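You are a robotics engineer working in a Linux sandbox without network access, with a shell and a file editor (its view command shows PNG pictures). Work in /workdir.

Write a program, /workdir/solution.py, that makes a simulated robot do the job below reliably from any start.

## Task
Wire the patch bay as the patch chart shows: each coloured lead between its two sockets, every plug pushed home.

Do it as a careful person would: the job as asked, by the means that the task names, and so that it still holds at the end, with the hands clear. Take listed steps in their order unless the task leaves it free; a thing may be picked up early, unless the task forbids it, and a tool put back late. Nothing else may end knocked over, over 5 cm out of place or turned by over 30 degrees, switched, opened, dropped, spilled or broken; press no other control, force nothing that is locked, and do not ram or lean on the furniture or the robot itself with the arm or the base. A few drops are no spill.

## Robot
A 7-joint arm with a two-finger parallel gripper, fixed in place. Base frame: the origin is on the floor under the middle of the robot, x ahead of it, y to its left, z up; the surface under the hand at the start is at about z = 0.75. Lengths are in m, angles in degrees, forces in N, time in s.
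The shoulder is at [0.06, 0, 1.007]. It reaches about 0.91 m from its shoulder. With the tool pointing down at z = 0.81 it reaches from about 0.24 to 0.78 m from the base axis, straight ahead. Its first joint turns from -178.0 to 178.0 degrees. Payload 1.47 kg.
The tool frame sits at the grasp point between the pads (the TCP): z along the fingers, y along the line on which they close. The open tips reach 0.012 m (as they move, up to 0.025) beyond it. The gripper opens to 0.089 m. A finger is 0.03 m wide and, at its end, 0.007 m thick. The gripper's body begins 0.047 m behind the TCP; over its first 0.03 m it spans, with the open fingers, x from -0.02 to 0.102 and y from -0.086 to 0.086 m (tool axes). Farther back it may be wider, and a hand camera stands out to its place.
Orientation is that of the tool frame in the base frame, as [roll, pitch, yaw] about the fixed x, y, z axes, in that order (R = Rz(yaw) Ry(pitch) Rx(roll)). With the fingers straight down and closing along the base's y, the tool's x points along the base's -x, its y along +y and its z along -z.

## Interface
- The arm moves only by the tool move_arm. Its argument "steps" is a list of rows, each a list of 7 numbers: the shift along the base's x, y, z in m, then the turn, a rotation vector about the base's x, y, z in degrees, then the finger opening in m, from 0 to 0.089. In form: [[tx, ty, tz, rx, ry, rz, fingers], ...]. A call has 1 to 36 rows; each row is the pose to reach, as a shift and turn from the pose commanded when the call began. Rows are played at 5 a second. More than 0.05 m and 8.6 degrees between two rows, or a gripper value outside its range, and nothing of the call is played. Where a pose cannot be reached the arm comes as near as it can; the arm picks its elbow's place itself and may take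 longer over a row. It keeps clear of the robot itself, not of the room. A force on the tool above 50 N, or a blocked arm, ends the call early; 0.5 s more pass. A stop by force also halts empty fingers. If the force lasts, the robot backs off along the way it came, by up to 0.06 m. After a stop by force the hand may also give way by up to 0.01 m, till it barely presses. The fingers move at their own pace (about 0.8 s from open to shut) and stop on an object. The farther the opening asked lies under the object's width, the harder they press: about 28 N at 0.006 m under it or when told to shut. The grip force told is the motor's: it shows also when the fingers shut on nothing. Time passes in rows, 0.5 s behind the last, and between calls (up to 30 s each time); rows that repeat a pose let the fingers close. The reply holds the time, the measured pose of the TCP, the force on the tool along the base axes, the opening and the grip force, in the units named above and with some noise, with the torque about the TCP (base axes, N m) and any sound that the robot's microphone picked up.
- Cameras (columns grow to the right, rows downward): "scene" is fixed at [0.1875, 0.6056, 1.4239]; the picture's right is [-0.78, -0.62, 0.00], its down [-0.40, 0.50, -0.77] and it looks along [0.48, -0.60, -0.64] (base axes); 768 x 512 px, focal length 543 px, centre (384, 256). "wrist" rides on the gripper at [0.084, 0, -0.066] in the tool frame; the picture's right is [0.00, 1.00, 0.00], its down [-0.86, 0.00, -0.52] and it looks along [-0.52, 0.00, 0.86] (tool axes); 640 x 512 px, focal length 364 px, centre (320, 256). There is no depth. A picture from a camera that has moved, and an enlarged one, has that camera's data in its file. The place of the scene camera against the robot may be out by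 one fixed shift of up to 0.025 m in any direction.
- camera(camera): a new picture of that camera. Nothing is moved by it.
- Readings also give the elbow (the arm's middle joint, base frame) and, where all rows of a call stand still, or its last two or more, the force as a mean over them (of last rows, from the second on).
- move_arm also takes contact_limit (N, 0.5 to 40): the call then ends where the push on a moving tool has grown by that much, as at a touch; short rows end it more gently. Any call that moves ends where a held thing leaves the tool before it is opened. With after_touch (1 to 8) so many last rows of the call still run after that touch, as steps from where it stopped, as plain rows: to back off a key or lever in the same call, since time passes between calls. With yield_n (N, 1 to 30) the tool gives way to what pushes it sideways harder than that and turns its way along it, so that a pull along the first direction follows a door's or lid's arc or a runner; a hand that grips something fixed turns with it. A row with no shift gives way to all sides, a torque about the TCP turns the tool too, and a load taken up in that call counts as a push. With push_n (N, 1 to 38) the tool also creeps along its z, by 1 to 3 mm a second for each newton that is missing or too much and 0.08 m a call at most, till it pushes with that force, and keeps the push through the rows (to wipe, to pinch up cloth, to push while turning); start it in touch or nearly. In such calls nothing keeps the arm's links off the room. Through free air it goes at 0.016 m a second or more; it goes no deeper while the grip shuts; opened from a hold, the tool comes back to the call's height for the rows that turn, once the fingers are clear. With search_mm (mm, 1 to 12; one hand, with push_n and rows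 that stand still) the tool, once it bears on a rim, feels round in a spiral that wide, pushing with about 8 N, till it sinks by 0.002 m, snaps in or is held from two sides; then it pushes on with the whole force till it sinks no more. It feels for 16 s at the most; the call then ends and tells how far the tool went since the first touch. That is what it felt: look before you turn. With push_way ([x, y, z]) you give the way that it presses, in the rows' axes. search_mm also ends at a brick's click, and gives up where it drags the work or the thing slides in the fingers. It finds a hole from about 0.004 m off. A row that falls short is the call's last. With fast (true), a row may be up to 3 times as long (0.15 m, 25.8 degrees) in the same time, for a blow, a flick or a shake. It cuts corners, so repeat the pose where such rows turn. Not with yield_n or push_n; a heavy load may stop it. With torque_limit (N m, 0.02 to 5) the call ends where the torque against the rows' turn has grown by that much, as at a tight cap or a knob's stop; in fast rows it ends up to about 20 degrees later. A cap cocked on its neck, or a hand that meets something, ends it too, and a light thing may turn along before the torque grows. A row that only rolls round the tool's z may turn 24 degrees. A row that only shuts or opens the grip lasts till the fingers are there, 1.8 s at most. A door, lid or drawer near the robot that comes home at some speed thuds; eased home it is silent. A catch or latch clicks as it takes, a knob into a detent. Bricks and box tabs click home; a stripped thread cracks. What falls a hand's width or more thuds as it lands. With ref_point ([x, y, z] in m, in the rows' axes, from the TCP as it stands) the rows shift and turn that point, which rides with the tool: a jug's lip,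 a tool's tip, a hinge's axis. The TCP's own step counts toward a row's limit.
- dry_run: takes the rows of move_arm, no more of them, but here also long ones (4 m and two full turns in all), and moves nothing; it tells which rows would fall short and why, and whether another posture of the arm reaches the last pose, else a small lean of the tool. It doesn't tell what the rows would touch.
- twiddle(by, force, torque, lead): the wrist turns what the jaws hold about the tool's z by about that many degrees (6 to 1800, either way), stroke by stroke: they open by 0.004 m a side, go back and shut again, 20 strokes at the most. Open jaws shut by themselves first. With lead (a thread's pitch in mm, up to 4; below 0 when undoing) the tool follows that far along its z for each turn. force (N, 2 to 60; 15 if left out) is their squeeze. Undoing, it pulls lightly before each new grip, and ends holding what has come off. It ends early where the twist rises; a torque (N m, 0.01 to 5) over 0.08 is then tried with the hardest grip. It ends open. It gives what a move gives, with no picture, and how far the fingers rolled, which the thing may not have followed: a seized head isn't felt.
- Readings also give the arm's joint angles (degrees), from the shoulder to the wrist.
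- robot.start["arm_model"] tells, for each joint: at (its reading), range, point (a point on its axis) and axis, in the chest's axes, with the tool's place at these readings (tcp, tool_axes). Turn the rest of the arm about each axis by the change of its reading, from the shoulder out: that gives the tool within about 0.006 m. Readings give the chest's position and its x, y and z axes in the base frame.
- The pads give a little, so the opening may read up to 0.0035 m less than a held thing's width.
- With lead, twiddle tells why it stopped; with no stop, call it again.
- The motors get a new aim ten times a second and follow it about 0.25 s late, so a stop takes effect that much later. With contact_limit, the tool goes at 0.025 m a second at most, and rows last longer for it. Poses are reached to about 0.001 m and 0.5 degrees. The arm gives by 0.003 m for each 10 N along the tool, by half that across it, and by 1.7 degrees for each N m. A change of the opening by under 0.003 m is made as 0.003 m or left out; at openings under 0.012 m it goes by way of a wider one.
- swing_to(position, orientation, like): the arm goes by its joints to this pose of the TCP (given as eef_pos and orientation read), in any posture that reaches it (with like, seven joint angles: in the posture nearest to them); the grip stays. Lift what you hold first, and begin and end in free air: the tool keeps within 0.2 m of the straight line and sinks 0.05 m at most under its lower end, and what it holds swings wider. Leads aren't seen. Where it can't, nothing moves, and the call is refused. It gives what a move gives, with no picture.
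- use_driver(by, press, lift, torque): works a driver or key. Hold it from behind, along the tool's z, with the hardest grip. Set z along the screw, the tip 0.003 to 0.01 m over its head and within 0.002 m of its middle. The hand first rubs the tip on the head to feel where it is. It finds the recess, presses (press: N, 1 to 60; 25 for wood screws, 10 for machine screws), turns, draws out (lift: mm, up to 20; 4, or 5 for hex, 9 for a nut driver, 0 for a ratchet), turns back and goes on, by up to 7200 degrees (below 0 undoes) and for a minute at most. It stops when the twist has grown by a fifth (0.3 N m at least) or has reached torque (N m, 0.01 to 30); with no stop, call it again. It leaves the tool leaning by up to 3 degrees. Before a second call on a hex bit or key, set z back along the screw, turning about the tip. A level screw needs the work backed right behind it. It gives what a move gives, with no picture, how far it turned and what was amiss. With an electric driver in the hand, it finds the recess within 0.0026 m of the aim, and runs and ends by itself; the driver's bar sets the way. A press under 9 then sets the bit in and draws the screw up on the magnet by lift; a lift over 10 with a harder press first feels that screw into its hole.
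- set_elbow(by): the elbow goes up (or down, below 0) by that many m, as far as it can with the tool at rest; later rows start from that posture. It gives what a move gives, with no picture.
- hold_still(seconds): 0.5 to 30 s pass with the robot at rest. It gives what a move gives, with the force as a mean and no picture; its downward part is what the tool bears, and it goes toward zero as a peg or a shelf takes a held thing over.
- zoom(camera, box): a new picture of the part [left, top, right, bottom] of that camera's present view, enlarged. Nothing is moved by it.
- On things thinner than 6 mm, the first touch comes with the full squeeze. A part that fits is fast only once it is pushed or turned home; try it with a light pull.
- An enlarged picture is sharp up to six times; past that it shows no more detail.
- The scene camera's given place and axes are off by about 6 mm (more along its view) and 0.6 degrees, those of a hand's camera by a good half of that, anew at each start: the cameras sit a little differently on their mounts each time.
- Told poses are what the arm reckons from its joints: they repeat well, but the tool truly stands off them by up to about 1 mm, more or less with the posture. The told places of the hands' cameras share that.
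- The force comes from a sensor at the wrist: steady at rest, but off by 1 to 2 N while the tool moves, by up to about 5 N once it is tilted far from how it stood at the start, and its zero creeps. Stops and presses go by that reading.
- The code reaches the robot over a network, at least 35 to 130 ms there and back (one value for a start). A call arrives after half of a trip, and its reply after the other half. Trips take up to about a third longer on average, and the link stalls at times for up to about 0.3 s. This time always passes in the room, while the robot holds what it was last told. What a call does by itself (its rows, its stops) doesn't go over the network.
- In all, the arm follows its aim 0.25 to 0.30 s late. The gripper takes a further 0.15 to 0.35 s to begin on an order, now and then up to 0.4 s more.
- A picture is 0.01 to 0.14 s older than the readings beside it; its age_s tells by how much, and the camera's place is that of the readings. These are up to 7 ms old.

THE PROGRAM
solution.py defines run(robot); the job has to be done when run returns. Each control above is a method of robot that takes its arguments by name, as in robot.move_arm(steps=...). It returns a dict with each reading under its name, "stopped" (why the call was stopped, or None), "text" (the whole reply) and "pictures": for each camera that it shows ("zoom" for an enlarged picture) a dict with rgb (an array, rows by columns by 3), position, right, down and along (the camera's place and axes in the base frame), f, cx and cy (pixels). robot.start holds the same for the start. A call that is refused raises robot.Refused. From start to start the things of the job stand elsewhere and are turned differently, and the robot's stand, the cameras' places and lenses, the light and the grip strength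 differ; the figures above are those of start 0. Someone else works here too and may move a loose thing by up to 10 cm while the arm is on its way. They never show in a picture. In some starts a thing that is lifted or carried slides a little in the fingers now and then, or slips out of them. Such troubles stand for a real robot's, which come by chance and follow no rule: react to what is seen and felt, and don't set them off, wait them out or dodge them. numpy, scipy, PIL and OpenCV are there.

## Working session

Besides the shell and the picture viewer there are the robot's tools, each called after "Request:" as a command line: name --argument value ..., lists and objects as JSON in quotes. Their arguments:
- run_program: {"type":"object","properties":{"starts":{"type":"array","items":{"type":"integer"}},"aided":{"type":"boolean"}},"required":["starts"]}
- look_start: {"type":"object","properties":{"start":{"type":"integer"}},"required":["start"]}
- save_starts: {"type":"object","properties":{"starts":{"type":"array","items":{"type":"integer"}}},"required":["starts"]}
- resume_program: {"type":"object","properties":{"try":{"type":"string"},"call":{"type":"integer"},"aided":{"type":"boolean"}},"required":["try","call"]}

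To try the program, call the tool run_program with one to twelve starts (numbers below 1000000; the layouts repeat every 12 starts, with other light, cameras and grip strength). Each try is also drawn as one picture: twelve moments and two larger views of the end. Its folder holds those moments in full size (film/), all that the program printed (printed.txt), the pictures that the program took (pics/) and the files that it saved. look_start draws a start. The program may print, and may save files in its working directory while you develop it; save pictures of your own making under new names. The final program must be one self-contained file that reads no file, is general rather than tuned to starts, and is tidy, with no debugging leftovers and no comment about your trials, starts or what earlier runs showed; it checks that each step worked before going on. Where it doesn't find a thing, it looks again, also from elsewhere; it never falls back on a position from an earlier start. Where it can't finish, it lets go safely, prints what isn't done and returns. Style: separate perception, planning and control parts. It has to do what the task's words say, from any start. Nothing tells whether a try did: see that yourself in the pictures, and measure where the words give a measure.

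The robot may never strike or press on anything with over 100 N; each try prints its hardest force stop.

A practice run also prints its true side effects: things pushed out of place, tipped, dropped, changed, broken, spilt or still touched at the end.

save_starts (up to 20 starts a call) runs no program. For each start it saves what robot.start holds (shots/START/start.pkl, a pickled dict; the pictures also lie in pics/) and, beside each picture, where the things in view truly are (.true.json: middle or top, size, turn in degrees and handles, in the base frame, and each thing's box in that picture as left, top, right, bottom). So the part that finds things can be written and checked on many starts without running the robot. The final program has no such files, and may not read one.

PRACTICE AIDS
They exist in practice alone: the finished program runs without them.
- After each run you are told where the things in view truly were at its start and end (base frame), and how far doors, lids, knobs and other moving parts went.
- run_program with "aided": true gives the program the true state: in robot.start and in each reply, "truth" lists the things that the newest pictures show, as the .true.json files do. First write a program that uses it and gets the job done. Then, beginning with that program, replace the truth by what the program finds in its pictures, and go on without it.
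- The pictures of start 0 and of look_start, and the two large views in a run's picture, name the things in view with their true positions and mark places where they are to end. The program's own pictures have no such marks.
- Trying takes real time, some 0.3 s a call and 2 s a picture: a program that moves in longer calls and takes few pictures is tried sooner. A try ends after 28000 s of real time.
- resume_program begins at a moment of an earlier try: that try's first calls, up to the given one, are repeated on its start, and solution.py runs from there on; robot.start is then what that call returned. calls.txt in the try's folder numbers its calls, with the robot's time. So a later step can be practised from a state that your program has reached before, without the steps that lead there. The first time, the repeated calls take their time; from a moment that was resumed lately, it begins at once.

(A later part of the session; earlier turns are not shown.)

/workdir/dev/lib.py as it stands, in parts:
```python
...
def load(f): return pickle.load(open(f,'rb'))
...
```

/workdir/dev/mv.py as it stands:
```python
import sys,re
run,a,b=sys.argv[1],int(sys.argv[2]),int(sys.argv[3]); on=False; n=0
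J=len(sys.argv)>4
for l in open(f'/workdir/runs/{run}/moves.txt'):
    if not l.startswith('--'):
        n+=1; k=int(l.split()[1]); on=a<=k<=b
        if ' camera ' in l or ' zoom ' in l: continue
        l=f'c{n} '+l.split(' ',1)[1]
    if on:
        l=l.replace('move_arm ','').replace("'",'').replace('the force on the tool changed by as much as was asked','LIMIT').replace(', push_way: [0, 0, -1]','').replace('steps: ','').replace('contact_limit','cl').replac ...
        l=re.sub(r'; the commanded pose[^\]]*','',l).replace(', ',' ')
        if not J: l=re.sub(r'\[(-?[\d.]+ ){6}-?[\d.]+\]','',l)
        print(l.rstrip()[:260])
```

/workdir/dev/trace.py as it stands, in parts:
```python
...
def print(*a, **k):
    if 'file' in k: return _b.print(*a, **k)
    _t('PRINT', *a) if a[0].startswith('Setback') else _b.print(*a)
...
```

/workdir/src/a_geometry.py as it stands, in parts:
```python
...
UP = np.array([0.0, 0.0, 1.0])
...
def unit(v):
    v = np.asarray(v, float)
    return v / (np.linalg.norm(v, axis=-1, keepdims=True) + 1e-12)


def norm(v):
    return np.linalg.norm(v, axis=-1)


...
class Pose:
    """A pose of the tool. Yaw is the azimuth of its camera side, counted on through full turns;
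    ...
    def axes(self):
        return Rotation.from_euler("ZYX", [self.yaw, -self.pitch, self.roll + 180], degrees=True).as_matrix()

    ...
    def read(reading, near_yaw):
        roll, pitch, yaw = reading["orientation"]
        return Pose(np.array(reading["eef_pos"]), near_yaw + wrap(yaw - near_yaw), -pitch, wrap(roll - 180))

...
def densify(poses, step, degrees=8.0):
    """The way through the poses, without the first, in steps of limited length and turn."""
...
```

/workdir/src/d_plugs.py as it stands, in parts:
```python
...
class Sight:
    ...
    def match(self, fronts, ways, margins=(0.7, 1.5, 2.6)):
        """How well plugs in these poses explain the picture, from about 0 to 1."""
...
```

Request:
run_program --starts '[36,37,38,39,40,41,42,43,44,45,46,47]' --aided true

```text
start 36: the program ran to its end; ended at 1495 s after 671 calls; force stops 0; side effects: none; picture: runs/019_start36/film.png
truly, at the start (base frame, m): green patch lead middle [0.607, 0.322, 0.753]; green plug middle [0.488, 0.347, 0.757], turned -91.0 degrees; green plug middle [0.487, 0.301, 0.757], turned -91.0 degrees; white patch lead middle [0.589, 0.223, 0.753]; white plug middle [0.468, 0.245, 0.757], turned -89.0 degrees; white plug middle [0.469, 0.199, 0.757], turned -89.0 degrees; red patch lead middle [0.81, 0.153, 0.753]; red plug middle [0.695, 0.193, 0.757], turned -98.0 degrees; red plug middle [0.688, 0.148, 0.757], turned -98.0 degrees; blue patch lead middle [0.669, -0.28, 0.753]; blue plug middle [0.549, -0.256, 0.757], turned -90.0 degrees; blue plug middle [0.549, -0.302, 0.757], turned -90.0 degrees; yellow patch lead middle [0.711, -0.361, 0.754]; yellow plug middle [0.592, -0.334, 0.757], turned -92.0 degrees; yellow plug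 middle [0.591, -0.38, 0.757], turned -92.0 degrees; purple patch lead middle [0.589, -0.38, 0.753]
truly, at the end (base frame, m): green patch lead middle [0.524, -0.011, 0.802]; green plug middle [0.401, -0.054, 0.769], turned 15.0 degrees; green plug middle [0.657, -0.041, 0.813], turned 152.0 degrees; white patch lead middle [0.555, -0.056, 0.816]; white plug middle [0.389, -0.064, 0.757], turned -81.0 degrees; white plug middle [0.649, -0.112, 0.817], turned 149.0 degrees; red patch lead middle [0.81, 0.153, 0.753]; red plug middle [0.695, 0.193, 0.757], turned -98.0 degrees; red plug middle [0.688, 0.148, 0.757], turned -98.0 degrees; blue patch lead middle [0.64, -0.127, 0.838]; blue plug middle [0.584, -0.104, 0.813], turned -114.0 degrees; blue plug middle [0.644, -0.148, 0.813], turned 158.0 degrees; yellow plug middle [0.47, -0.338, 0.757], turned -153.0 degrees; purple patch lead middle [0.582, -0.098, 0.848]; purple plug middle [0.653, -0.076, 0.813], turned -23.0 degrees; purple plug middle [0.575, -0.176, 0.813], turned 70.0 degrees
cut short
5 home 8 setbacks

start 37: the program ran to its end; ended at 1904 s after 775 calls; force stops 0; side effects: none; picture: runs/019_start37/film.png
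truly, at the start (base frame, m): green patch lead middle [0.55, 0.426, 0.753]; green plug middle [0.435, 0.385, 0.757], turned -60.0 degrees; green plug middle [0.458, 0.346, 0.757], turned -60.0 degrees; white patch lead middle [0.765, 0.256, 0.753]; white plug middle [0.653, 0.304, 0.757], turned -102.0 degrees; white plug middle [0.643, 0.259, 0.757], turned -102.0 degrees; red patch lead middle [0.518, 0.136, 0.753]; red plug middle [0.411, 0.134, 0.757], turned -97.0 degrees; red plug middle [0.405, 0.089, 0.757], turned -97.0 degrees; blue patch lead middle [0.697, -0.282, 0.753]; blue plug middle [0.58, -0.246, 0.757], turned -97.0 degrees; blue plug middle [0.575, -0.291, 0.757], turned -97.0 degrees; yellow patch lead middle [0.569, -0.403, 0.753]; yellow plug middle [0.471, -0.333, 0.757], turned -118.0 degrees; yellow plug middle [0.449, -0.374, 0.757], turned -118.0 degrees; purple patch lead middle [0.724, -0.445, 0.753]
truly, at the end (base frame, m): green patch lead middle [0.591, 0.045, 0.847]; green plug middle [0.533, 0.047, 0.813], turned -54.0 degrees; green plug middle [0.602, -0.022, 0.813], turned 171.0 degrees; white patch lead middle [0.501, -0.089, 0.813]; white plug middle [0.605, -0.094, 0.817], turned -8.0 degrees; white plug middle [0.384, 0.025, 0.757], turned -143.0 degrees; red patch lead middle [0.293, -0.419, 0.753]; red plug middle [0.326, -0.272, 0.757], turned 138.0 degrees; blue patch lead middle [0.602, -0.109, 0.841]; blue plug middle [0.539, -0.097, 0.813], turned -33.0 degrees; blue plug middle [0.606, -0.13, 0.813], turned 169.0 degrees; yellow patch lead middle [0.312, -0.19, 0.756]; yellow plug middle [0.302, -0.064, 0.757], turned -171.0 degrees; yellow plug middle [0.325, -0.092, 0.76], turned 152.0 degrees; purple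 patch lead middle [0.534, -0.09, 0.848]; purple plug middle [0.541, -0.169, 0.813], turned -38.0 degrees
cut short
6 home 3 setbacks

start 38: the program ran to its end; ended at 1351 s after 502 calls; force stops 0; side effects: pb white lead a is still touched; pb white lead is still touched; picture: runs/019_start38/film.png
truly, at the start (base frame, m): green patch lead middle [0.526, 0.388, 0.753]; green plug middle [0.427, 0.419, 0.757], turned -119.0 degrees; green plug middle [0.405, 0.379, 0.757], turned -119.0 degrees; white patch lead middle [0.782, 0.339, 0.753]; white plug middle [0.67, 0.387, 0.757], turned -104.0 degrees; white plug middle [0.659, 0.343, 0.757], turned -104.0 degrees; red patch lead middle [0.592, 0.354, 0.753]; red plug middle [0.478, 0.308, 0.757], turned -57.0 degrees; red plug middle [0.503, 0.27, 0.757], turned -57.0 degrees; blue patch lead middle [0.691, -0.164, 0.753]; blue plug middle [0.571, -0.142, 0.757], turned -90.0 degrees; blue plug middle [0.572, -0.188, 0.757], turned -90.0 degrees; yellow patch lead middle [0.654, -0.278, 0.753]; yellow plug middle [0.535, -0.252, 0.757], turned -91.0 degrees; yellow plug middle [0.534, -0.298, 0.757], turned -91.0 degrees; purple patch lead middle [0.754, -0.283, 0.756]
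truly, at the end (base frame, m): green patch lead middle [0.526, 0.388, 0.753]; green plug middle [0.427, 0.419, 0.757], turned -119.0 degrees; green plug middle [0.405, 0.379, 0.757], turned -119.0 degrees; white patch lead middle [0.424, -0.015, 1.004]; white plug middle [0.408, 0.001, 1.065], turned -32.0 degrees; white plug middle [0.468, -0.038, 0.814], turned 138.0 degrees; red plug middle [0.478, 0.308, 0.757], turned -57.0 degrees; blue patch lead middle [0.379, -0.027, 0.83]; blue plug middle [0.452, -0.071, 0.813], turned 47.0 degrees; blue plug middle [0.318, 0.055, 0.757], turned -112.0 degrees; yellow patch lead middle [0.654, -0.278, 0.753]; yellow plug middle [0.535, -0.252, 0.757], turned -91.0 degrees; yellow plug middle [0.534, -0.298, 0.757], turned -91.0 degrees; purple patch lead middle [0.754, -0.283, 0.756]; purple plug middle [0.639, -0.325, 0.757], turned -61.0 degrees; purple plug middle [0.663, -0.365, 0.757], turned -59.0 degrees
cut short
2 home 8 setbacks

start 39: the program ran to its end; ended at 352 s after 140 calls; force stops 0; side effects: none; picture: runs/019_start39/film.png
truly, at the start (base frame, m): green patch lead middle [0.539, 0.253, 0.756]; green plug middle [0.452, 0.337, 0.757], turned -123.0 degrees; green plug middle [0.424, 0.297, 0.757], turned -122.0 degrees; white patch lead middle [0.514, 0.224, 0.755]; white plug middle [0.398, 0.183, 0.757], turned -58.0 degrees; white plug middle [0.422, 0.144, 0.757], turned -61.0 degrees; red patch lead middle [0.707, 0.158, 0.753]; red plug middle [0.589, 0.189, 0.757], turned -94.0 degrees; red plug middle [0.586, 0.144, 0.757], turned -94.0 degrees; blue patch lead middle [0.535, -0.198, 0.753]; blue plug middle [0.426, -0.143, 0.757], turned -106.0 degrees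; blue plug middle [0.414, -0.188, 0.757], turned -106.0 degrees; yellow patch lead middle [0.743, -0.328, 0.753]; yellow plug middle [0.622, -0.337, 0.757], turned -75.0 degrees; yellow plug middle [0.634, -0.382, 0.757], turned -75.0 degrees; purple patch lead middle [0.633, -0.527, 0.753]
truly, at the end (base frame, m): green patch lead middle [0.539, 0.253, 0.756]; green plug middle [0.452, 0.337, 0.757], turned -123.0 degrees; green plug middle [0.424, 0.297, 0.757], turned -122.0 degrees; white patch lead middle [0.514, 0.224, 0.756]; white plug middle [0.398, 0.184, 0.757], turned -59.0 degrees; white plug middle [0.422, 0.144, 0.757], turned -61.0 degrees; red patch lead middle [0.707, 0.158, 0.753]; red plug middle [0.589, 0.189, 0.757], turned -94.0 degrees; red plug middle [0.586, 0.144, 0.757], turned -94.0 degrees; blue patch lead middle [0.407, 0.084, 0.765]; blue plug middle [0.406, 0.233, 0.758], turned -48.0 degrees; blue plug middle [0.362, -0.077, 0.757], turned -31.0 degrees; yellow patch lead middle [0.743, -0.328, 0.753]; yellow plug middle [0.622, -0.337, 0.757], turned -75.0 degrees; yellow plug middle [0.634, -0.382, 0.757], turned -75.0 degrees; purple patch lead middle [0.633, -0.527, 0.753]
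cut short
0 home 8 setbacks

start 40: the program ran to its end; ended at 1259 s after 539 calls; force stops 0; side effects: none; picture: runs/019_start40/film.png
truly, at the start (base frame, m): green patch lead middle [0.528, 0.325, 0.753]; green plug middle [0.419, 0.271, 0.757], turned -53.0 degrees; green plug middle [0.447, 0.234, 0.757], turned -53.0 degrees; white patch lead middle [0.734, 0.291, 0.753]; white plug middle [0.615, 0.317, 0.757], turned -91.0 degrees; white plug middle [0.614, 0.271, 0.757], turned -91.0 degrees; red patch lead middle [0.76, 0.185, 0.753]; red plug middle [0.66, 0.219, 0.757], turned -86.0 degrees; red plug middle [0.663, 0.173, 0.757], turned -86.0 degrees; blue patch lead middle [0.759, -0.23, 0.753]; blue plug middle [0.643, -0.267, 0.757], turned -62.0 degrees; blue plug middle [0.665, -0.307, 0.757], turned -62.0 degrees; yellow patch lead middle [0.627, -0.37, 0.753]; yellow plug middle [0.527, -0.3, 0.757], turned -114.0 degrees; yellow plug middle [0.508, -0.342, 0.757], turned -114.0 degrees; purple patch lead middle [0.621, -0.452, 0.753]
truly, at the end (base frame, m): green patch lead middle [0.528, 0.326, 0.753]; green plug middle [0.419, 0.271, 0.757], turned -53.0 degrees; green plug middle [0.447, 0.234, 0.757], turned -53.0 degrees; white patch lead middle [0.608, -0.081, 0.843]; white plug middle [0.546, -0.066, 0.813], turned -112.0 degrees; white plug middle [0.607, -0.108, 0.814], turned 160.0 degrees; red patch lead middle [0.76, 0.185, 0.753]; red plug middle [0.66, 0.219, 0.757], turned -86.0 degrees; red plug middle [0.663, 0.173, 0.757], turned -86.0 degrees; blue patch lead middle [0.594, -0.104, 0.846]; blue plug middle [0.542, -0.101, 0.813], turned -107.0 degrees; blue plug middle [0.604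, -0.144, 0.813], turned 159.0 degrees; yellow patch lead middle [0.627, -0.37, 0.753]; yellow plug middle [0.527, -0.3, 0.757], turned -114.0 degrees; yellow plug middle [0.508, -0.342, 0.757], turned -114.0 degrees; purple patch lead middle [0.514, -0.029, 0.824]
cut short
4 home 8 setbacks

start 41: the program ran to its end; ended at 287 s after 125 calls; force stops 0; side effects: pb blue lead a is still touched; pb blue lead is still touched; picture: runs/019_start41/film.png
truly, at the start (base frame, m): green patch lead middle [0.536, 0.313, 0.753]; green plug middle [0.421, 0.272, 0.757], turned -60.0 degrees; green plug middle [0.444, 0.232, 0.757], turned -60.0 degrees; white patch lead middle [0.756, 0.281, 0.753]; white plug middle [0.635, 0.295, 0.757], turned -86.0 degrees; white plug middle [0.638, 0.249, 0.757], turned -86.0 degrees; red patch lead middle [0.671, 0.17, 0.753]; red plug middle [0.554, 0.205, 0.757], turned -96.0 degrees; red plug middle [0.55, 0.16, 0.757], turned -96.0 degrees; blue patch lead middle [0.771, -0.27, 0.753]; blue plug middle [0.649, -0.266, 0.757], turned -81.0 degrees; blue plug middle [0.657, -0.312, 0.757], turned -81.0 degrees; yellow patch lead middle [0.591, -0.312, 0.753]; yellow plug middle [0.483, -0.252, 0.757], turned -92.0 degrees; yellow plug middle [0.481, -0.297, 0.757], turned -92.0 degrees; purple patch lead middle [0.648, -0.498, 0.753]
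truly, at the end (base frame, m): green patch lead middle [0.536, 0.313, 0.753]; green plug middle [0.421, 0.272, 0.757], turned -60.0 degrees; green plug middle [0.444, 0.232, 0.757], turned -60.0 degrees; white patch lead middle [0.756, 0.281, 0.753]; white plug middle [0.635, 0.295, 0.757], turned -86.0 degrees; white plug middle [0.638, 0.249, 0.757], turned -86.0 degrees; red patch lead middle [0.671, 0.17, 0.753]; red plug middle [0.554, 0.205, 0.757], turned -96.0 degrees; red plug middle [0.55, 0.16, 0.757], turned -96.0 degrees; blue patch lead middle [0.43, -0.089, 0.996]; blue plug middle [0.403, -0.053, 1.065], turned -32.0 degrees; blue plug middle [0.482, -0.149, 0.814], turned 142.0 degrees; yellow patch lead middle [0.59, -0.308, 0.753]; yellow plug middle [0.481, -0.297, 0.757], turned -92.0 degrees; purple patch lead middle [0.648, -0.498, 0.753]; purple plug middle [0.528, -0.479, 0.757], turned -88.0 degrees
cut short
1 home 8 setbacks

start 42: the program ran to its end; ended at 287 s after 133 calls; force stops 0; side effects: none; picture: runs/019_start42/film.png
truly, at the start (base frame, m): green patch lead middle [0.717, 0.452, 0.753]; green plug middle [0.599, 0.42, 0.757], turned -64.0 degrees; green plug middle [0.62, 0.378, 0.757], turned -64.0 degrees; white patch lead middle [0.56, 0.287, 0.755]; white plug middle [0.445, 0.292, 0.759], turned 79.0 degrees; white plug middle [0.445, 0.252, 0.757], turned 113.0 degrees; red patch lead middle [0.562, 0.211, 0.753]; red plug middle [0.446, 0.171, 0.757], turned -62.0 degrees; red plug middle [0.467, 0.137, 0.757], turned -63.0 degrees; blue patch lead middle [0.6, -0.25, 0.753]; blue plug middle [0.48, -0.224, 0.757], turned -88.0 degrees; blue plug middle [0.481, -0.27, 0.757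], turned -88.0 degrees; yellow patch lead middle [0.651, -0.407, 0.753]; yellow plug middle [0.55, -0.339, 0.757], turned -114.0 degrees; yellow plug middle [0.532, -0.381, 0.757], turned -111.0 degrees; purple patch lead middle [0.719, -0.474, 0.757]
truly, at the end (base frame, m): green patch lead middle [0.717, 0.452, 0.753]; green plug middle [0.599, 0.42, 0.757], turned -64.0 degrees; green plug middle [0.62, 0.378, 0.757], turned -64.0 degrees; white patch lead middle [0.56, 0.287, 0.755]; white plug middle [0.445, 0.292, 0.759], turned 79.0 degrees; white plug middle [0.445, 0.252, 0.757], turned 113.0 degrees; red patch lead middle [0.562, 0.211, 0.753]; red plug middle [0.446, 0.171, 0.757], turned -62.0 degrees; red plug middle [0.467, 0.137, 0.757], turned -63.0 degrees; blue patch lead middle [0.537, -0.111, 0.802]; blue plug middle [0.423, -0.138, 0.757], turned 16.0 degrees; blue plug middle [0.67, -0.153, 0.813], turned 163.0 degrees; yellow patch lead middle [0.651, -0.407, 0.753]; yellow plug middle [0.55, -0.339, 0.757], turned -114.0 degrees; yellow plug middle [0.532, -0.381, 0.757], turned -111.0 degrees; purple patch lead middle [0.719, -0.474, 0.757]
cut short
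1 home 8 setbacks

start 43: the program ran to its end; ended at 1238 s after 510 calls; force stops 0; side effects: none; picture: runs/019_start43/film.png
truly, at the start (base frame, m): green patch lead middle [0.524, 0.421, 0.753]; green plug middle [0.408, 0.4, 0.757], turned -77.0 degrees; green plug middle [0.418, 0.356, 0.757], turned -77.0 degrees; white patch lead middle [0.69, 0.379, 0.753]; white plug middle [0.57, 0.404, 0.757], turned -91.0 degrees; white plug middle [0.569, 0.358, 0.757], turned -91.0 degrees; red patch lead middle [0.592, 0.278, 0.753]; red plug middle [0.47, 0.29, 0.757], turned -85.0 degrees; red plug middle [0.474, 0.244, 0.757], turned -85.0 degrees; blue patch lead middle [0.749, -0.177, 0.753]; blue plug middle [0.649, -0.155, 0.757], turned -94.0 degrees; blue plug middle [0.646, -0.201, 0.757], turned -94.0 degrees; yellow patch lead middle [0.601, -0.242, 0.753]; yellow plug middle [0.479, -0.242, 0.757], turned -78.0 degrees; yellow plug middle [0.488, -0.287, 0.757], turned -78.0 degrees; purple patch lead middle [0.703, -0.385, 0.753]
truly, at the end (base frame, m): green patch lead middle [0.524, 0.418, 0.753]; green plug middle [0.408, 0.4, 0.757], turned -77.0 degrees; green plug middle [0.416, 0.355, 0.757], turned -77.0 degrees; white patch lead middle [0.537, -0.042, 0.867]; white plug middle [0.582, -0.007, 0.813], turned -171.0 degrees; white plug middle [0.517, 0.031, 0.813], turned -68.0 degrees; red patch lead middle [0.592, 0.278, 0.753]; red plug middle [0.47, 0.29, 0.757], turned -85.0 degrees; red plug middle [0.474, 0.244, 0.757], turned -85.0 degrees; blue patch lead middle [0.553, -0.017, 0.84]; blue plug middle [0.516, -0.005, 0.813], turned -125.0 degrees; blue plug middle [0.581, -0.043, 0.813],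 turned 161.0 degrees; yellow patch lead middle [0.601, -0.239, 0.753]; yellow plug middle [0.48, -0.242, 0.757], turned -72.0 degrees; yellow plug middle [0.488, -0.287, 0.757], turned -78.0 degrees; purple patch lead middle [0.59, -0.055, 0.91]
cut short
5 home 8 setbacks

start 44: the program ran to its end; ended at 297 s after 129 calls; force stops 0; side effects: none; picture: runs/019_start44/film.png
truly, at the start (base frame, m): green patch lead middle [0.61, 0.433, 0.753]; green plug middle [0.491, 0.407, 0.757], turned -67.0 degrees; green plug middle [0.509, 0.365, 0.757], turned -67.0 degrees; white patch lead middle [0.579, 0.26, 0.753]; white plug middle [0.458, 0.28, 0.757], turned -88.0 degrees; white plug middle [0.46, 0.234, 0.757], turned -88.0 degrees; red patch lead middle [0.697, 0.204, 0.753]; red plug middle [0.575, 0.199, 0.757], turned -77.0 degrees; red plug middle [0.585, 0.154, 0.757], turned -77.0 degrees; blue patch lead middle [0.644, -0.244, 0.753]; blue plug middle [0.523, -0.255, 0.757], turned -74.0 degrees; blue plug middle [0.536, -0.299, 0.757], turned -74.0 degrees; yellow patch lead middle [0.694, -0.349, 0.753]; yellow plug middle [0.572, -0.346, 0.757], turned -81.0 degrees; yellow plug middle [0.579, -0.391, 0.757], turned -81.0 degrees; purple patch lead middle [0.702, -0.422, 0.753]
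truly, at the end (base frame, m): green patch lead middle [0.61, 0.433, 0.753]; green plug middle [0.491, 0.407, 0.757], turned -67.0 degrees; green plug middle [0.509, 0.365, 0.757], turned -67.0 degrees; white patch lead middle [0.579, 0.26, 0.753]; white plug middle [0.458, 0.28, 0.757], turned -88.0 degrees; white plug middle [0.46, 0.234, 0.757], turned -88.0 degrees; red patch lead middle [0.697, 0.204, 0.753]; red plug middle [0.585, 0.154, 0.757], turned -77.0 degrees; blue patch lead middle [0.439, -0.123, 0.803]; blue plug middle [0.332, -0.182, 0.757], turned 28.0 degrees; blue plug middle [0.576, -0.141, 0.813], turned 167.0 degrees; yellow patch lead middle [0.694, -0.349, 0.753]; yellow plug middle [0.572, -0.346, 0.757], turned -81.0 degrees; yellow plug middle [0.579, -0.391, 0.757], turned -81.0 degrees; purple patch lead middle [0.702, -0.422, 0.753]; purple plug middle [0.582, -0.446, 0.757], turned -68.0 degrees
cut short
1 home 8 setbacks

start 45: the program ran to its end; ended at 387 s after 162 calls; force stops 0; side effects: none; picture: runs/019_start45/film.png
truly, at the start (base frame, m): green patch lead middle [0.7, 0.326, 0.753]; green plug middle [0.58, 0.303, 0.757], turned -68.0 degrees; green plug middle [0.598, 0.26, 0.757], turned -68.0 degrees; white patch lead middle [0.648, 0.157, 0.753]; white plug middle [0.536, 0.207, 0.757], turned -103.0 degrees; white plug middle [0.526, 0.162, 0.757], turned -103.0 degrees; red patch lead middle [0.541, -0.031, 0.753]; red plug middle [0.452, 0.052, 0.757], turned -122.0 degrees; red plug middle [0.427, 0.014, 0.757], turned -122.0 degrees; blue patch lead middle [0.523, -0.304, 0.754]; blue plug middle [0.452, -0.245, 0.757], turned -67.0 degrees; blue plug middle [0.47,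 -0.287, 0.757], turned -67.0 degrees; yellow patch lead middle [0.553, -0.436, 0.753]; yellow plug middle [0.441, -0.387, 0.757], turned -103.0 degrees; yellow plug middle [0.431, -0.432, 0.757], turned -103.0 degrees; purple patch lead middle [0.604, -0.516, 0.753]
truly, at the end (base frame, m): green patch lead middle [0.7, 0.326, 0.753]; green plug middle [0.58, 0.303, 0.757], turned -68.0 degrees; green plug middle [0.598, 0.26, 0.757], turned -68.0 degrees; white patch lead middle [0.648, 0.157, 0.753]; white plug middle [0.536, 0.207, 0.757], turned -103.0 degrees; white plug middle [0.526, 0.162, 0.757], turned -103.0 degrees; red patch lead middle [0.336, 0.359, 0.769]; red plug middle [0.342, 0.364, 0.757], turned -145.0 degrees; blue patch lead middle [0.377, 0.034, 0.774]; blue plug middle [0.41, -0.035, 0.757], turned 140.0 degrees; blue plug middle [0.416, 0.091, 0.761], turned -174.0 degrees; yellow patch lead middle [0.553, -0.436, 0.753]; yellow plug middle [0.441, -0.387, 0.757], turned -103.0 degrees; yellow plug middle [0.431, -0.432, 0.757], turned -103.0 degrees; purple patch lead middle [0.604, -0.516, 0.753]; purple plug middle [0.483, -0.507, 0.757], turned -83.0 degrees
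cut short
0 home 8 setbacks

start 46: the program ran to its end; ended at 1210 s after 501 calls; force stops 0; side effects: none; picture: runs/019_start46/film.png
truly, at the start (base frame, m): green patch lead middle [0.55, 0.406, 0.753]; green plug middle [0.461, 0.49, 0.757], turned -123.0 degrees; green plug middle [0.436, 0.451, 0.757], turned -123.0 degrees; white patch lead middle [0.639, 0.323, 0.754]; white plug middle [0.543, 0.395, 0.757], turned -121.0 degrees; white plug middle [0.52, 0.355, 0.757], turned -121.0 degrees; red patch lead middle [0.735, 0.25, 0.753]; red plug middle [0.617, 0.283, 0.757], turned -95.0 degrees; red plug middle [0.613, 0.237, 0.757], turned -95.0 degrees; blue patch lead middle [0.67, -0.164, 0.753]; blue plug middle [0.549, -0.151, 0.757], turned -85.0 degrees; blue plug middle [0.553, -0.197, 0.757], turned -85.0 degrees; yellow patch lead middle [0.568, -0.262, 0.753]; yellow plug middle [0.453, -0.221, 0.757], turned -99.0 degrees; yellow plug middle [0.446, -0.266, 0.757], turned -99.0 degrees; purple patch lead middle [0.786, -0.299, 0.753]
truly, at the end (base frame, m): green patch lead middle [0.551, 0.408, 0.753]; green plug middle [0.461, 0.49, 0.757], turned -123.0 degrees; green plug middle [0.437, 0.451, 0.757], turned -119.0 degrees; white patch lead middle [0.583, -0.05, 0.883]; white plug middle [0.611, -0.008, 0.813], turned -161.0 degrees; white plug middle [0.543, 0.023, 0.813], turned -77.0 degrees; red patch lead middle [0.735, 0.25, 0.753]; red plug middle [0.617, 0.283, 0.757], turned -95.0 degrees; red plug middle [0.613, 0.237, 0.757], turned -95.0 degrees; blue patch lead middle [0.602, -0.003, 0.835]; blue plug middle [0.545, -0.012, 0.813], turned -97.0 degrees; blue plug middle [0.613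, -0.044, 0.813], turned 169.0 degrees; yellow patch lead middle [0.568, -0.262, 0.753]; yellow plug middle [0.453, -0.221, 0.757], turned -99.0 degrees; yellow plug middle [0.446, -0.266, 0.757], turned -99.0 degrees; purple patch lead middle [0.496, 0.044, 0.802]
cut short
4 home 8 setbacks

start 47: the program ran to its end; ended at 1971 s after 717 calls; force stops 0; side effects: none; picture: runs/019_start47/film.png
truly, at the start (base frame, m): green patch lead middle [0.571, 0.238, 0.753]; green plug middle [0.475, 0.314, 0.757], turned -117.0 degrees; green plug middle [0.454, 0.273, 0.757], turned -117.0 degrees; white patch lead middle [0.734, 0.271, 0.753]; white plug middle [0.629, 0.333, 0.757], turned -110.0 degrees; white plug middle [0.614, 0.29, 0.757], turned -110.0 degrees; red patch lead middle [0.599, 0.084, 0.753]; red plug middle [0.488, 0.136, 0.757], turned -104.0 degrees; red plug middle [0.477, 0.091, 0.757], turned -104.0 degrees; blue patch lead middle [0.822, -0.175, 0.753]; blue plug middle [0.708, -0.217, 0.757], turned -59.0 degrees; blue plug middle [0.732, -0.257, 0.757], turned -59.0 degrees; yellow patch lead middle [0.671, -0.219, 0.753]; yellow plug middle [0.549, -0.224, 0.757], turned -77.0 degrees; yellow plug middle [0.559, -0.269, 0.757], turned -77.0 degrees; purple patch lead middle [0.604, -0.346, 0.753]
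truly, at the end (base frame, m): green patch lead middle [0.672, 0.086, 0.849]; green plug middle [0.624, 0.102, 0.813], turned -109.0 degrees; green plug middle [0.687, 0.027, 0.813], turned 160.0 degrees; white patch lead middle [0.686, -0.023, 0.841]; white plug middle [0.62, -0.006, 0.813], turned -121.0 degrees; white plug middle [0.684, -0.045, 0.817], turned 152.0 degrees; red patch lead middle [0.652, 0.087, 0.889]; red plug middle [0.626, 0.138, 0.813], turned 147.0 degrees; red plug middle [0.692, 0.135, 0.813], turned -136.0 degrees; blue patch lead middle [0.678, -0.061, 0.842]; blue plug middle [0.618, -0.042, 0.813], turned -42.0 degrees; blue plug middle [0.682, -0.081, 0.813], turned 163.0 degrees; yellow patch lead middle [0.626, 0.122, 0.845]; yellow plug middle [0.622, 0.066, 0.813], turned -102.0 degrees; yellow plug middle [0.69, 0.099, 0.813], turned 167.0 degrees; purple patch lead middle [0.617, -0.043, 0.848]
cut short
8 home 3 setbacks
```

```bash
cd /workdir; cat > dev/sb.sh <<'EOF'
#!/bin/bash
for d in /workdir/runs/$1_start*; do echo "== $(basename $d) $(grep END $d/trace.txt)"; grep SETBACK $d/trace.txt | sed "s/SETBACK //; s/stopped in row/row/; s/the force on the tool changed by as much as was asked/LIMIT/; s/'//g; s/, move\]/]/; s/move_lead, move_lead/move_lead/" | awk '{k=$0; sub(/^#[0-9]+ /,"",k); if (k==p) {n++} else { if (p!="") print f, (n>1?"x" n:""); f=$0; n=1; p=k}} END {if (p!="") print f, (n>1?"x" n:"")}' | cut -c1-${2:-200}; done
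EOF
chmod +x dev/sb.sh; dev/sb.sh 019
```

```text
== 019_start36 #190 END 5 home 8 setbacks 1494.5
#182 row 35: LIMIT [insert] 
#183 out of reach [find, look_over, go_home, travel] x7
== 019_start37 #213 END 6 home 3 setbacks 1904.2
#39 the plug does not show between the fingers [insert, enter, check_hold] 
#166 out of reach [insert] x2
== 019_start38 #140 END 2 home 8 setbacks 1350.7
#35 the plug does not show between the fingers [insert, enter, check_hold] x2
#55 the plug has been moved [insert, pick_up] 
#64 the plug does not show between the fingers [insert, enter, check_hold] 
#136 row 36: LIMIT [insert] 
#137 out of reach [find, look_over, go_home, travel] x3
== 019_start39 #36 END 0 home 8 setbacks 351.6
#28 out of reach [insert] 
#29 out of reach [find, look_over, go_home, travel] x7
== 019_start40 #179 END 4 home 8 setbacks 1258.9
#99 the plug does not show between the fingers [reseat, enter, check_hold] 
#112 out of reach [inspect, look_from, travel] x7
== 019_start41 #38 END 1 home 8 setbacks 287.2
#30 row 35: LIMIT [insert] 
#31 out of reach [find, look_over, go_home, travel] x7
== 019_start42 #38 END 1 home 8 setbacks 286.6
#30 row 36: LIMIT [insert] 
#31 out of reach [find, look_over, go_home, travel] x7
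== 019_start43 #161 END 5 home 8 setbacks 1238.1
#60 out of reach [insert] 
#94 the plug does not show between the fingers [reseat, enter, take_aim, check_hold] 
#105 out of reach [inspect, look_from, travel] x6
== 019_start44 #38 END 1 home 8 setbacks 297.3
#30 row 36: LIMIT [insert] 
#31 out of reach [find, look_over, go_home, travel] x7
== 019_start45 #37 END 0 home 8 setbacks 387.3
#29 out of reach [insert] 
#30 out of reach [find, look_over, go_home, travel] x7
== 019_start46 #140 END 4 home 8 setbacks 1209.7
#105 row 5: LIMIT [insert] 
#111 row 14: LIMIT [put_down] 
#117 the plug slipped out of the fingers [put_down] 
#123 row 15: LIMIT [pick_up, move_until_touch] 
#129 row 6: LIMIT [put_down] 
#135 row 16: LIMIT [pick_up, move_until_touch] 
#138 row 23: LIMIT [unplug, grasp_standing, move_until_touch] 
#139 row 22: LIMIT [reseat, unplug, grasp_standing, move_until_touch] 
== 019_start47 #205 END 8 home 3 setbacks 1964.7
#17 out of reach [move_lead, lay, set_down, let_go] 
#39 the plug does not show between the fingers [insert, enter, check_hold] 
#153 the plug does not show between the fingers [insert, enter, take_aim, check_hold] 
```

```bash
cd /workdir && python3 dev/mv.py 019_start42 26 31 j | cut -c1-260|head -30; echo; python3 dev/mv.py 019_start39 24 28 j | cut -c1-260 | head -16;  grep -h "out of reach" runs/019_start42/moves.txt | head -2 | cut -c150-700
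```

```text
c86 26 {16} [0.3568 -0.0224 1.0374] [-179.8 -24.9 0.2] [0.1 0.3 0.4] 0.0216 [-24.9 -60.8 13.2 156.6 21.3 60.5 -23.0] [mf: [-0.19 0.7 0.57]]
c87 26 {3} [0.3569 -0.0224 1.0375] [-179.8 -24.9 0.2] [0.1 0.6 0.5] 0.0883 [-24.9 -60.8 13.2 156.6 21.3 60.5 -23.0] [mf: [0.06 0.48 0.46]]
--    find -> [P([ 0.3815 -0.1368  0.756 ] az-177 dr4 [1.11])]
-- insert blue 13 P([ 0.3815 -0.1368  0.756 ] az-177 dr4 [1.11])
c89 27 {3} [0.3569 -0.0224 1.0375] [-179.8 -24.9 0.2] [0.1 0.5 0.3] 0.0265 [-24.9 -60.8 13.2 156.6 21.3 60.5 -23.0] [mf: [0.1 0.47 0.47]]
c90 27 {24} [0.4857 -0.1605 0.8433] [-179.8 -46.0 -176.4] [-0.1 0.6 0.2] 0.0265 [17.8 52.5 -46.2 80.5 12.4 101.5 145.3]
c92 28 {3} [0.4826 -0.1005 0.8434] [-179.7 -45.9 -176.5] [-0.2 0.3 0.1] 0.0265 [24.3 49.3 -45.5 85.0 14.1 101.6 150.7]
c94 29 {3} [0.4352 -0.1325 0.8046] [-179.7 -46.0 -175.3] [-0.2 0.5 0.1] 0.0265 [26.3 46.7 -47.0 99.4 12.2 90.0 147.0]
c96 30 {16 cl: 5} [0.4078 -0.1346 0.7781] [-179.8 -45.9 -175.3] [0.3 0.0 3.1] 0.0259 [27.8 46.0 -46.9 106.8 12.8 83.7 146.7]
c97 30 {3} [0.4068 -0.1345 0.7781] [-179.9 -45.9 -175.2] [0.5 1.3 3.6] 0.0135 [27.9 45.9 -47.0 107.1 12.7 83.6 146.6] [mf: [0.69 1.09 3.4]]
c98 30 {36 cl: 7} [0.4249 -0.1382 0.8788] [-179.2 14.8 79.5] [4.5 -0.2 -0.2] 0.0135 [73.8 -49.4 -76.6 136.6 -63.2 79.6 -48.2] ["stopped in row 36: LIMIT]
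-- SETBACK stopped in row 36: LIMIT [insert move]
-- PRINT Setback: stopped in row 36: LIMIT.
-- recover
-- put_down
c100 31 {36 cl: 7} [0.4275 -0.142 0.8777] [-179.4 11.5 99.2] [7.8 -0.5 -0.7] 0.0135 [69.9 -55.6 -75.1 139.1 -67.3 77.9 -67.9] ["stopped in row 5: LIMIT]
c101 31 {3} [0.427 -0.142 0.8782] [-179.3 11.5 99.3] [0.2 0.6 0.4] 0.0205 [69.8 -55.6 -75.0 139.1 -67.1 78.0 -68.1] [mf: [2.31 0.31 0.09]]
c102 31 {6 cl: 8} [0.4235 -0.1297 0.9363] [-179.4 11.5 99.3] [0.0 0.6 0.3] 0.0205 [68.0 -55.0 -65.2 135.8 -59.7 84.6 -69.7]
c103 31 {33} [0.4308 -0.0607 1.0119] [-179.8 -5.2 -122.3] [-0.4 0.5 0.4] 0.0205 [129.3 -108.1 -30.5 116.7 -79.0 155.8 -175.5] ["out of reach approached as far as the arm can: row 18 (row 18: the arm would meet the robots body; short by 0.003 m and 4.0 degrees)
c104 31 {16} [0.4307 -0.061 1.012] [-179.7 -5.4 -122.5] [-0.1 0.3 0.2] 0.0205 [129.3 -108.0 -30.6 116.6 -79.0 155.9 -175.4] ["out of reach approached as far as the arm can: row 1 (row 1: the arm would meet the robots body; short by 0.006 m and 8.0 degrees)"]
-- SETBACK out of reach [find look_over go_home travel move]

c92 24 {10} [0.2674 -0.0089 1.0411] [-179.7 -24.9 -45.2] [0.1 0.7 0.8] 0.0256 [-8.3 -77.0 16.5 158.5 -0.6 79.1 43.3] [mf: [-0.2 1.22 1.06]]
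c93 24 {3} [0.2678 -0.0084 1.0412] [-179.7 -24.9 -45.0] [-0.1 0.8 0.8] 0.0888 [-8.2 -76.9 16.5 158.5 -0.5 79.0 43.2] [mf: [0.03 0.74 0.84]]
--    find -> [P([ 0.3199 -0.2774  0.756 ] az-107 dr1 [0.99]) P([ 0.3207 -0.0066  0.7563] az62 dr-0 [0.97])]
-- insert blue 6 P([ 0.3199 -0.2774  0.756 ] az-107 dr1 [0.99])
c95 25 {3} [0.2678 -0.0084 1.0412] [-179.7 -24.9 -45.0] [0.0 0.8 0.9] 0.026 [-8.2 -76.9 16.5 158.5 -0.5 79.0 43.2] [mf: [-0.07 0.78 0.81]]
c96 25 {10} [0.3819 -0.1785 0.833] [-179.8 -54.4 -107.5] [-1.0 -0.2 2.3] 0.026 [-107.4 -29.6 104.8 145.0 -33.8 46.8 130.8]
c98 26 {3} [0.3243 -0.1606 0.8321] [-179.7 -54.3 -107.4] [-0.8 0.0 2.4] 0.026 [-86.6 -24.9 88.8 155.8 -36.9 48.5 136.1]
c100 27 {3} [0.3394 -0.2167 0.8002] [179.9 -55.1 -107.4] [-1.1 -0.4 2.4] 0.026 [-114.3 -33.6 106.3 151.9 -40.0 35.6 135.8]
c102 28 {17 cl: 5} [0.33 -0.2477 0.7772] [-180.0 -55.1 -107.5] [-1.0 -0.2 2.4] 0.026 [-124.0 -40.1 110.6 151.8 -42.5 26.4 137.5]
c103 28 {3} [0.329 -0.2473 0.7772] [-180.0 -55.1 -107.5] [-1.0 -0.4 2.4] 0.0137 [-123.8 -40.0 110.5 151.9 -42.5 26.4 137.6] [mf: [-1.0 -0.24 2.4]]
c104 28 {36 cl: 7} [0.3796 -0.1192 0.8939] [-179.7 35.1 68.6] [-1.1 -0.4 0.9] 0.0137 [-119.1 -64.3 87.3 117.2 -146.8 -63.9 66.8]
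c105 28 {20 cl: 7} [0.5774 -0.0779 0.8814] [-179.7 34.7 68.5] [-0.9 -0.2 1.1] 0.0137 [-166.2 -77.1 122.7 27.1 -158.6 -95.5 101.8] [out of reach approached as far as the arm can: row 17 (row 17: joint 6 at its end (1 is at the shoulder); short by 0.01 m and 0.0
-- SETBACK out of reach [insert move]
 ['out of reach, approached as far as the arm can: row 1']
] ['out of reach, approached as far as the arm can: row 1']
```

```bash
cd /workdir && cat > dev/kin.py <<'EOF'
exec(open('/workdir/dev/lib.py').read())
import re
AM=load(sorted(glob.glob('/workdir/shots/*/start.pkl'))[0])['arm_model']
AT=np.radians(AM['at']); PT=np.array(AM['point']); AX=unit(np.array(AM['axis'])); RNG=np.radians(AM['range']); CH=np.array([0,0,1.007])
def rod(a,t):
    K=np.array([[0,-a[2],a[1]],[a[2],0,-a[0]],[-a[1],a[0],0]]); return np.eye(3)+np.sin(t)*K+(1-np.cos(t))*K@K
def fk(q):
    R=np.eye(3); t=np.zeros(3); P=[];A=[]
    for k in range(7):
        P.append(R@PT[k]+t); A.append(R@AX[k]); r=rod(AX[k],q[k]-AT[k]); t=t+R@(PT[k]-r@PT[k]); R=R@r
    p=R@np.array(AM['tcp'])+t; P=np.array(P);A=np.array(A)
    return p+CH,R@np.array(AM['tool_axes']).T,np.vstack([np.cross(A,p-P).T,A.T]),P+CH
def calls(run):
    out=[]
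    for l in open(f'/workdir/runs/{run}/moves.txt'):
        m=re.match(r'([\d.]+) (-?\d+) (\w+) (\{.*?\}) (\[.*?\]) (\[.*?\]) (\[.*?\]) ([\d.-]+) (\[.*?\])(.*)',l)
        if m: out.append(dict(t=float(m[1]),pic=int(m[2]),name=m[3],opt=eval(m[4]),eef_pos=eval(m[5]),orientation=eval(m[6]),f=eval(m[7]),g=float(m[8]),q=np.radians(eval(m[9])),txt=m[10]))
    return out
def swivel(q):
    P=fk(q)[3]; s,e,w=P[0],P[3],P[4]; u=unit(w-s); up=unit(UP-u*u[2]); v=e-s
    return np.degrees(np.arctan2(v@np.cross(up,u),v@up))
EOF
cat > tmp/k1.py <<'EOF'
exec(open('/workdir/dev/kin.py').read())
D=[]
for s in range(36,48):
    C=calls(f'019_start{s}')
    for a,b in zip(C,C[1:]):
        if b['name']!='move_arm' or 'reach' in b['txt']: continue
        dq=b['q']-a['q']
        if 0.05<norm(dq)<0.35 and b['opt']['steps']<20 and 'push_n' not in b['opt']:
            qm=(a['q']+b['q'])/2; J=fk(qm)[2]; n=np.linalg.svd(J)[2][-1]; D.append((n,dq,qm,b['t']-a['t']))
print(len(D)); N=np.array([d[0] for d in D]); DQ=np.array([d[1] for d in D]); Q=np.array([d[2] for d in D])
X=N*DQ/norm(DQ)[:,None]
print('unweighted',np.percentile(abs(X.sum(1)),[50,90]))
u,s,v=np.linalg.svd(X/X.std(0),full_matrices=False); print(s, v[-1]/X.std(0)/(v[-1]/X.std(0))[0])
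C=calls('019_start47')
print([ (c['pic'],int(swivel(c['q']))) for c in C if 'search_mm' in c['opt']])
print([ (int(swivel(c['q'])),round(c['t']-p['t'],1)) for p,c in zip(C,C[1:]) if c['name']=='swing_to'])
EOF
python3 tmp/k1.py
```

```text
715
unweighted [0.044  0.1331]
[43.4337 34.2221 27.0625 22.5169 19.1723 15.7743 11.1295] [1.     0.5478 0.5954 0.0328 1.1185 1.2589 0.9881]
[(30, 62), (38, 11), (47, -8), (62, -37), (69, -33), (77, 9), (90, 3), (98, -2), (111, 40), (119, -8), (132, -38), (140, -59), (171, -39), (184, 21)]
[(-14, 1.2), (15, 4.9), (15, 5.1), (15, 6.5), (14, 5.5), (14, 5.1)]
```

```bash
cd /workdir && cat >> tmp/k1.py <<'EOF'
y=(N*DQ).sum(1)
for name,sc in (('dq',norm(DQ)),('one',np.ones(len(y))),('t',np.minimum([d[3] for d in D],4))):
    F=np.c_[N,N*Q]*np.array(sc)[:,None]
    r=least_squares(lambda w:(F@w-y)/0.003,np.zeros(14),loss='cauchy'); print(name,r.x,np.percentile(abs(F@r.x-y)/norm(DQ),[50,90]))
# simulate single-segment moves with min-norm
def sim(q,way,lam=0.02):
    for p in way:
        for _ in range(4):
            x,R,J,_=fk(q); e=np.r_[p.position-x,Rotation.from_matrix(p.axes@R.T).as_rotvec()]
            q=np.clip(q+J.T@np.linalg.solve(J@J.T+lam**2*np.eye(6),e),*RNG.T)
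    return q
C=calls('019_start42')
for a,b in zip(C,C[1:]):
    if b['name']=='move_arm' and b['opt']['steps']>9:
        A=Pose.read(a,0); B=Pose.read(b,0); print(b['pic'],b['opt'],np.degrees(sim(a['q'],densify([A,B],0.02,4))).round(),np.degrees(b['q']).round())
EOF
python3 tmp/k1.py | tail -32 | cut -c1-170
```

```text
11 {'steps': 12} [ 43.  18.  -6.  90. -17.  54.  46.] [ 45.  18.  -7.  90. -16.  54.  46.]
13 {'steps': 18} [ 36. -61. -57. 133. -46.  66.  -2.] [ 37. -62. -57. 133. -48.  67.  -1.]
17 {'steps': 16, 'contact_limit': 5} [  77.  -56. -108.  123.  -68.   49.    7.] [  77.  -56. -108.  123.  -68.   49.    7.]
17 {'steps': 22, 'contact_limit': 5} [ 60. -37. -60.  88. -32. 100.  -8.] [ 60. -38. -60.  88. -32. 100.  -8.]
17 {'steps': 36} [ 72. -60. -54. 111. -39. 102. -58.] [ 71. -60. -54. 111. -38. 102. -59.]
17 {'steps': 18} [ 69. -73. -81. 116. -61.  88. -74.] [ 69. -74. -80. 116. -61.  88. -73.]
18 {'steps': 11} [ 59. -50. -39. 134. -40.  73.  33.] [ 59. -51. -39. 134. -40.  73.  34.]
19 {'steps': 15} [ 37.  36. -47. 117. -34.  55. 126.] [ 37.  36. -47. 118. -34.  55. 126.]
22 {'steps': 16, 'contact_limit': 5} [ 32.  41. -50. 127. -41.  38. 132.] [ 32.  41. -50. 127. -41.  38. 132.]
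22 {'steps': 36, 'contact_limit': 7} [-35.  -2.  21. 137. -48.  47. -69.] [-17.  -2.   4. 136. -49.  48. -69.]
22 {'steps': 20, 'contact_limit': 7} [ -7.  35.   8.  88. -45.  66. -68.] [-11.  36.  14.  88. -48.  67. -67.]
25 {'steps': 14, 'push_n': 23.3, 'push_way': [0, 0, -1], 'yield_n': 1} [-12.  39.  12.  89. -50.  62. -65.] [-12.  39.  12.  88. -49.  62. -65.]
26 {'steps': 16} [-25. -61.  14. 157.  22.  61. -23.] [-25. -61.  13. 157.  21.  60. -23.]
27 {'steps': 24} [-150.  -74.  103.   78.   36.  111.  128.] [ 18.  53. -46.  80.  12. 102. 145.]
30 {'steps': 16, 'contact_limit': 5} [ 28.  46. -47. 107.  13.  84. 147.] [ 28.  46. -47. 107.  13.  84. 147.]
30 {'steps': 36, 'contact_limit': 7} [ 74. -49. -77. 137. -63.  79. -48.] [ 74. -49. -77. 137. -63.  80. -48.]
31 {'steps': 36, 'contact_limit': 7} [ 70. -56. -75. 139. -68.  78. -68.] [ 70. -56. -75. 139. -67.  78. -68.]
31 {'steps': 33} [ 33. -22. -34. 127. -17.  75. 129.] [ 129. -108.  -30.  117.  -79.  156. -176.]
31 {'steps': 16} [ 129. -108.  -30.  117.  -79.  156. -175.] [ 129. -108.  -31.  117.  -79.  156. -175.]
32 {'steps': 16} [ 130.  -96.  -30.  107.  -73.  154. -175.] [ 132.  -97.  -29.  107.  -74.  156. -175.]
32 {'steps': 16} [ 132.  -97.  -29.  107.  -74.  156. -175.] [ 132.  -97.  -29.  107.  -74.  156. -175.]
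33 {'steps': 16} [ 133.  -93.  -28.  103.  -73.  156. -175.] [ 132.  -93.  -29.  103.  -73.  156. -176.]
33 {'steps': 16} [ 133.  -93.  -28.  103.  -73.  156. -175.] [ 132.  -93.  -29.  103.  -73.  156. -176.]
34 {'steps': 16} [ 133.  -93.  -28.  103.  -73.  156. -175.] [ 132.  -93.  -29.  103.  -73.  156. -176.]
34 {'steps': 16} [ 133.  -93.  -28.  103.  -73.  156. -175.] [ 132.  -93.  -29.  103.  -73.  156. -176.]
35 {'steps': 16} [ 133.  -93.  -28.  103.  -73.  156. -175.] [ 132.  -93.  -29.  103.  -73.  156. -176.]
35 {'steps': 16} [ 133.  -93.  -28.  103.  -73.  156. -175.] [ 132.  -93.  -29.  103.  -73.  156. -176.]
36 {'steps': 16} [ 133.  -93.  -28.  103.  -73.  156. -175.] [ 132.  -93.  -29.  103.  -73.  156. -176.]
36 {'steps': 16} [ 133.  -93.  -28.  103.  -73.  156. -175.] [ 132.  -93.  -29.  103.  -73.  156. -176.]
37 {'steps': 16} [ 133.  -93.  -28.  103.  -73.  156. -175.] [ 132.  -93.  -29.  103.  -73.  156. -176.]
37 {'steps': 16} [ 133.  -93.  -28.  103.  -73.  156. -175.] [ 132.  -93.  -29.  103.  -73.  156. -176.]
38 {'steps': 16} [ 133.  -93.  -28.  103.  -73.  156. -175.] [ 132.  -93.  -29.  103.  -73.  156. -176.]
```

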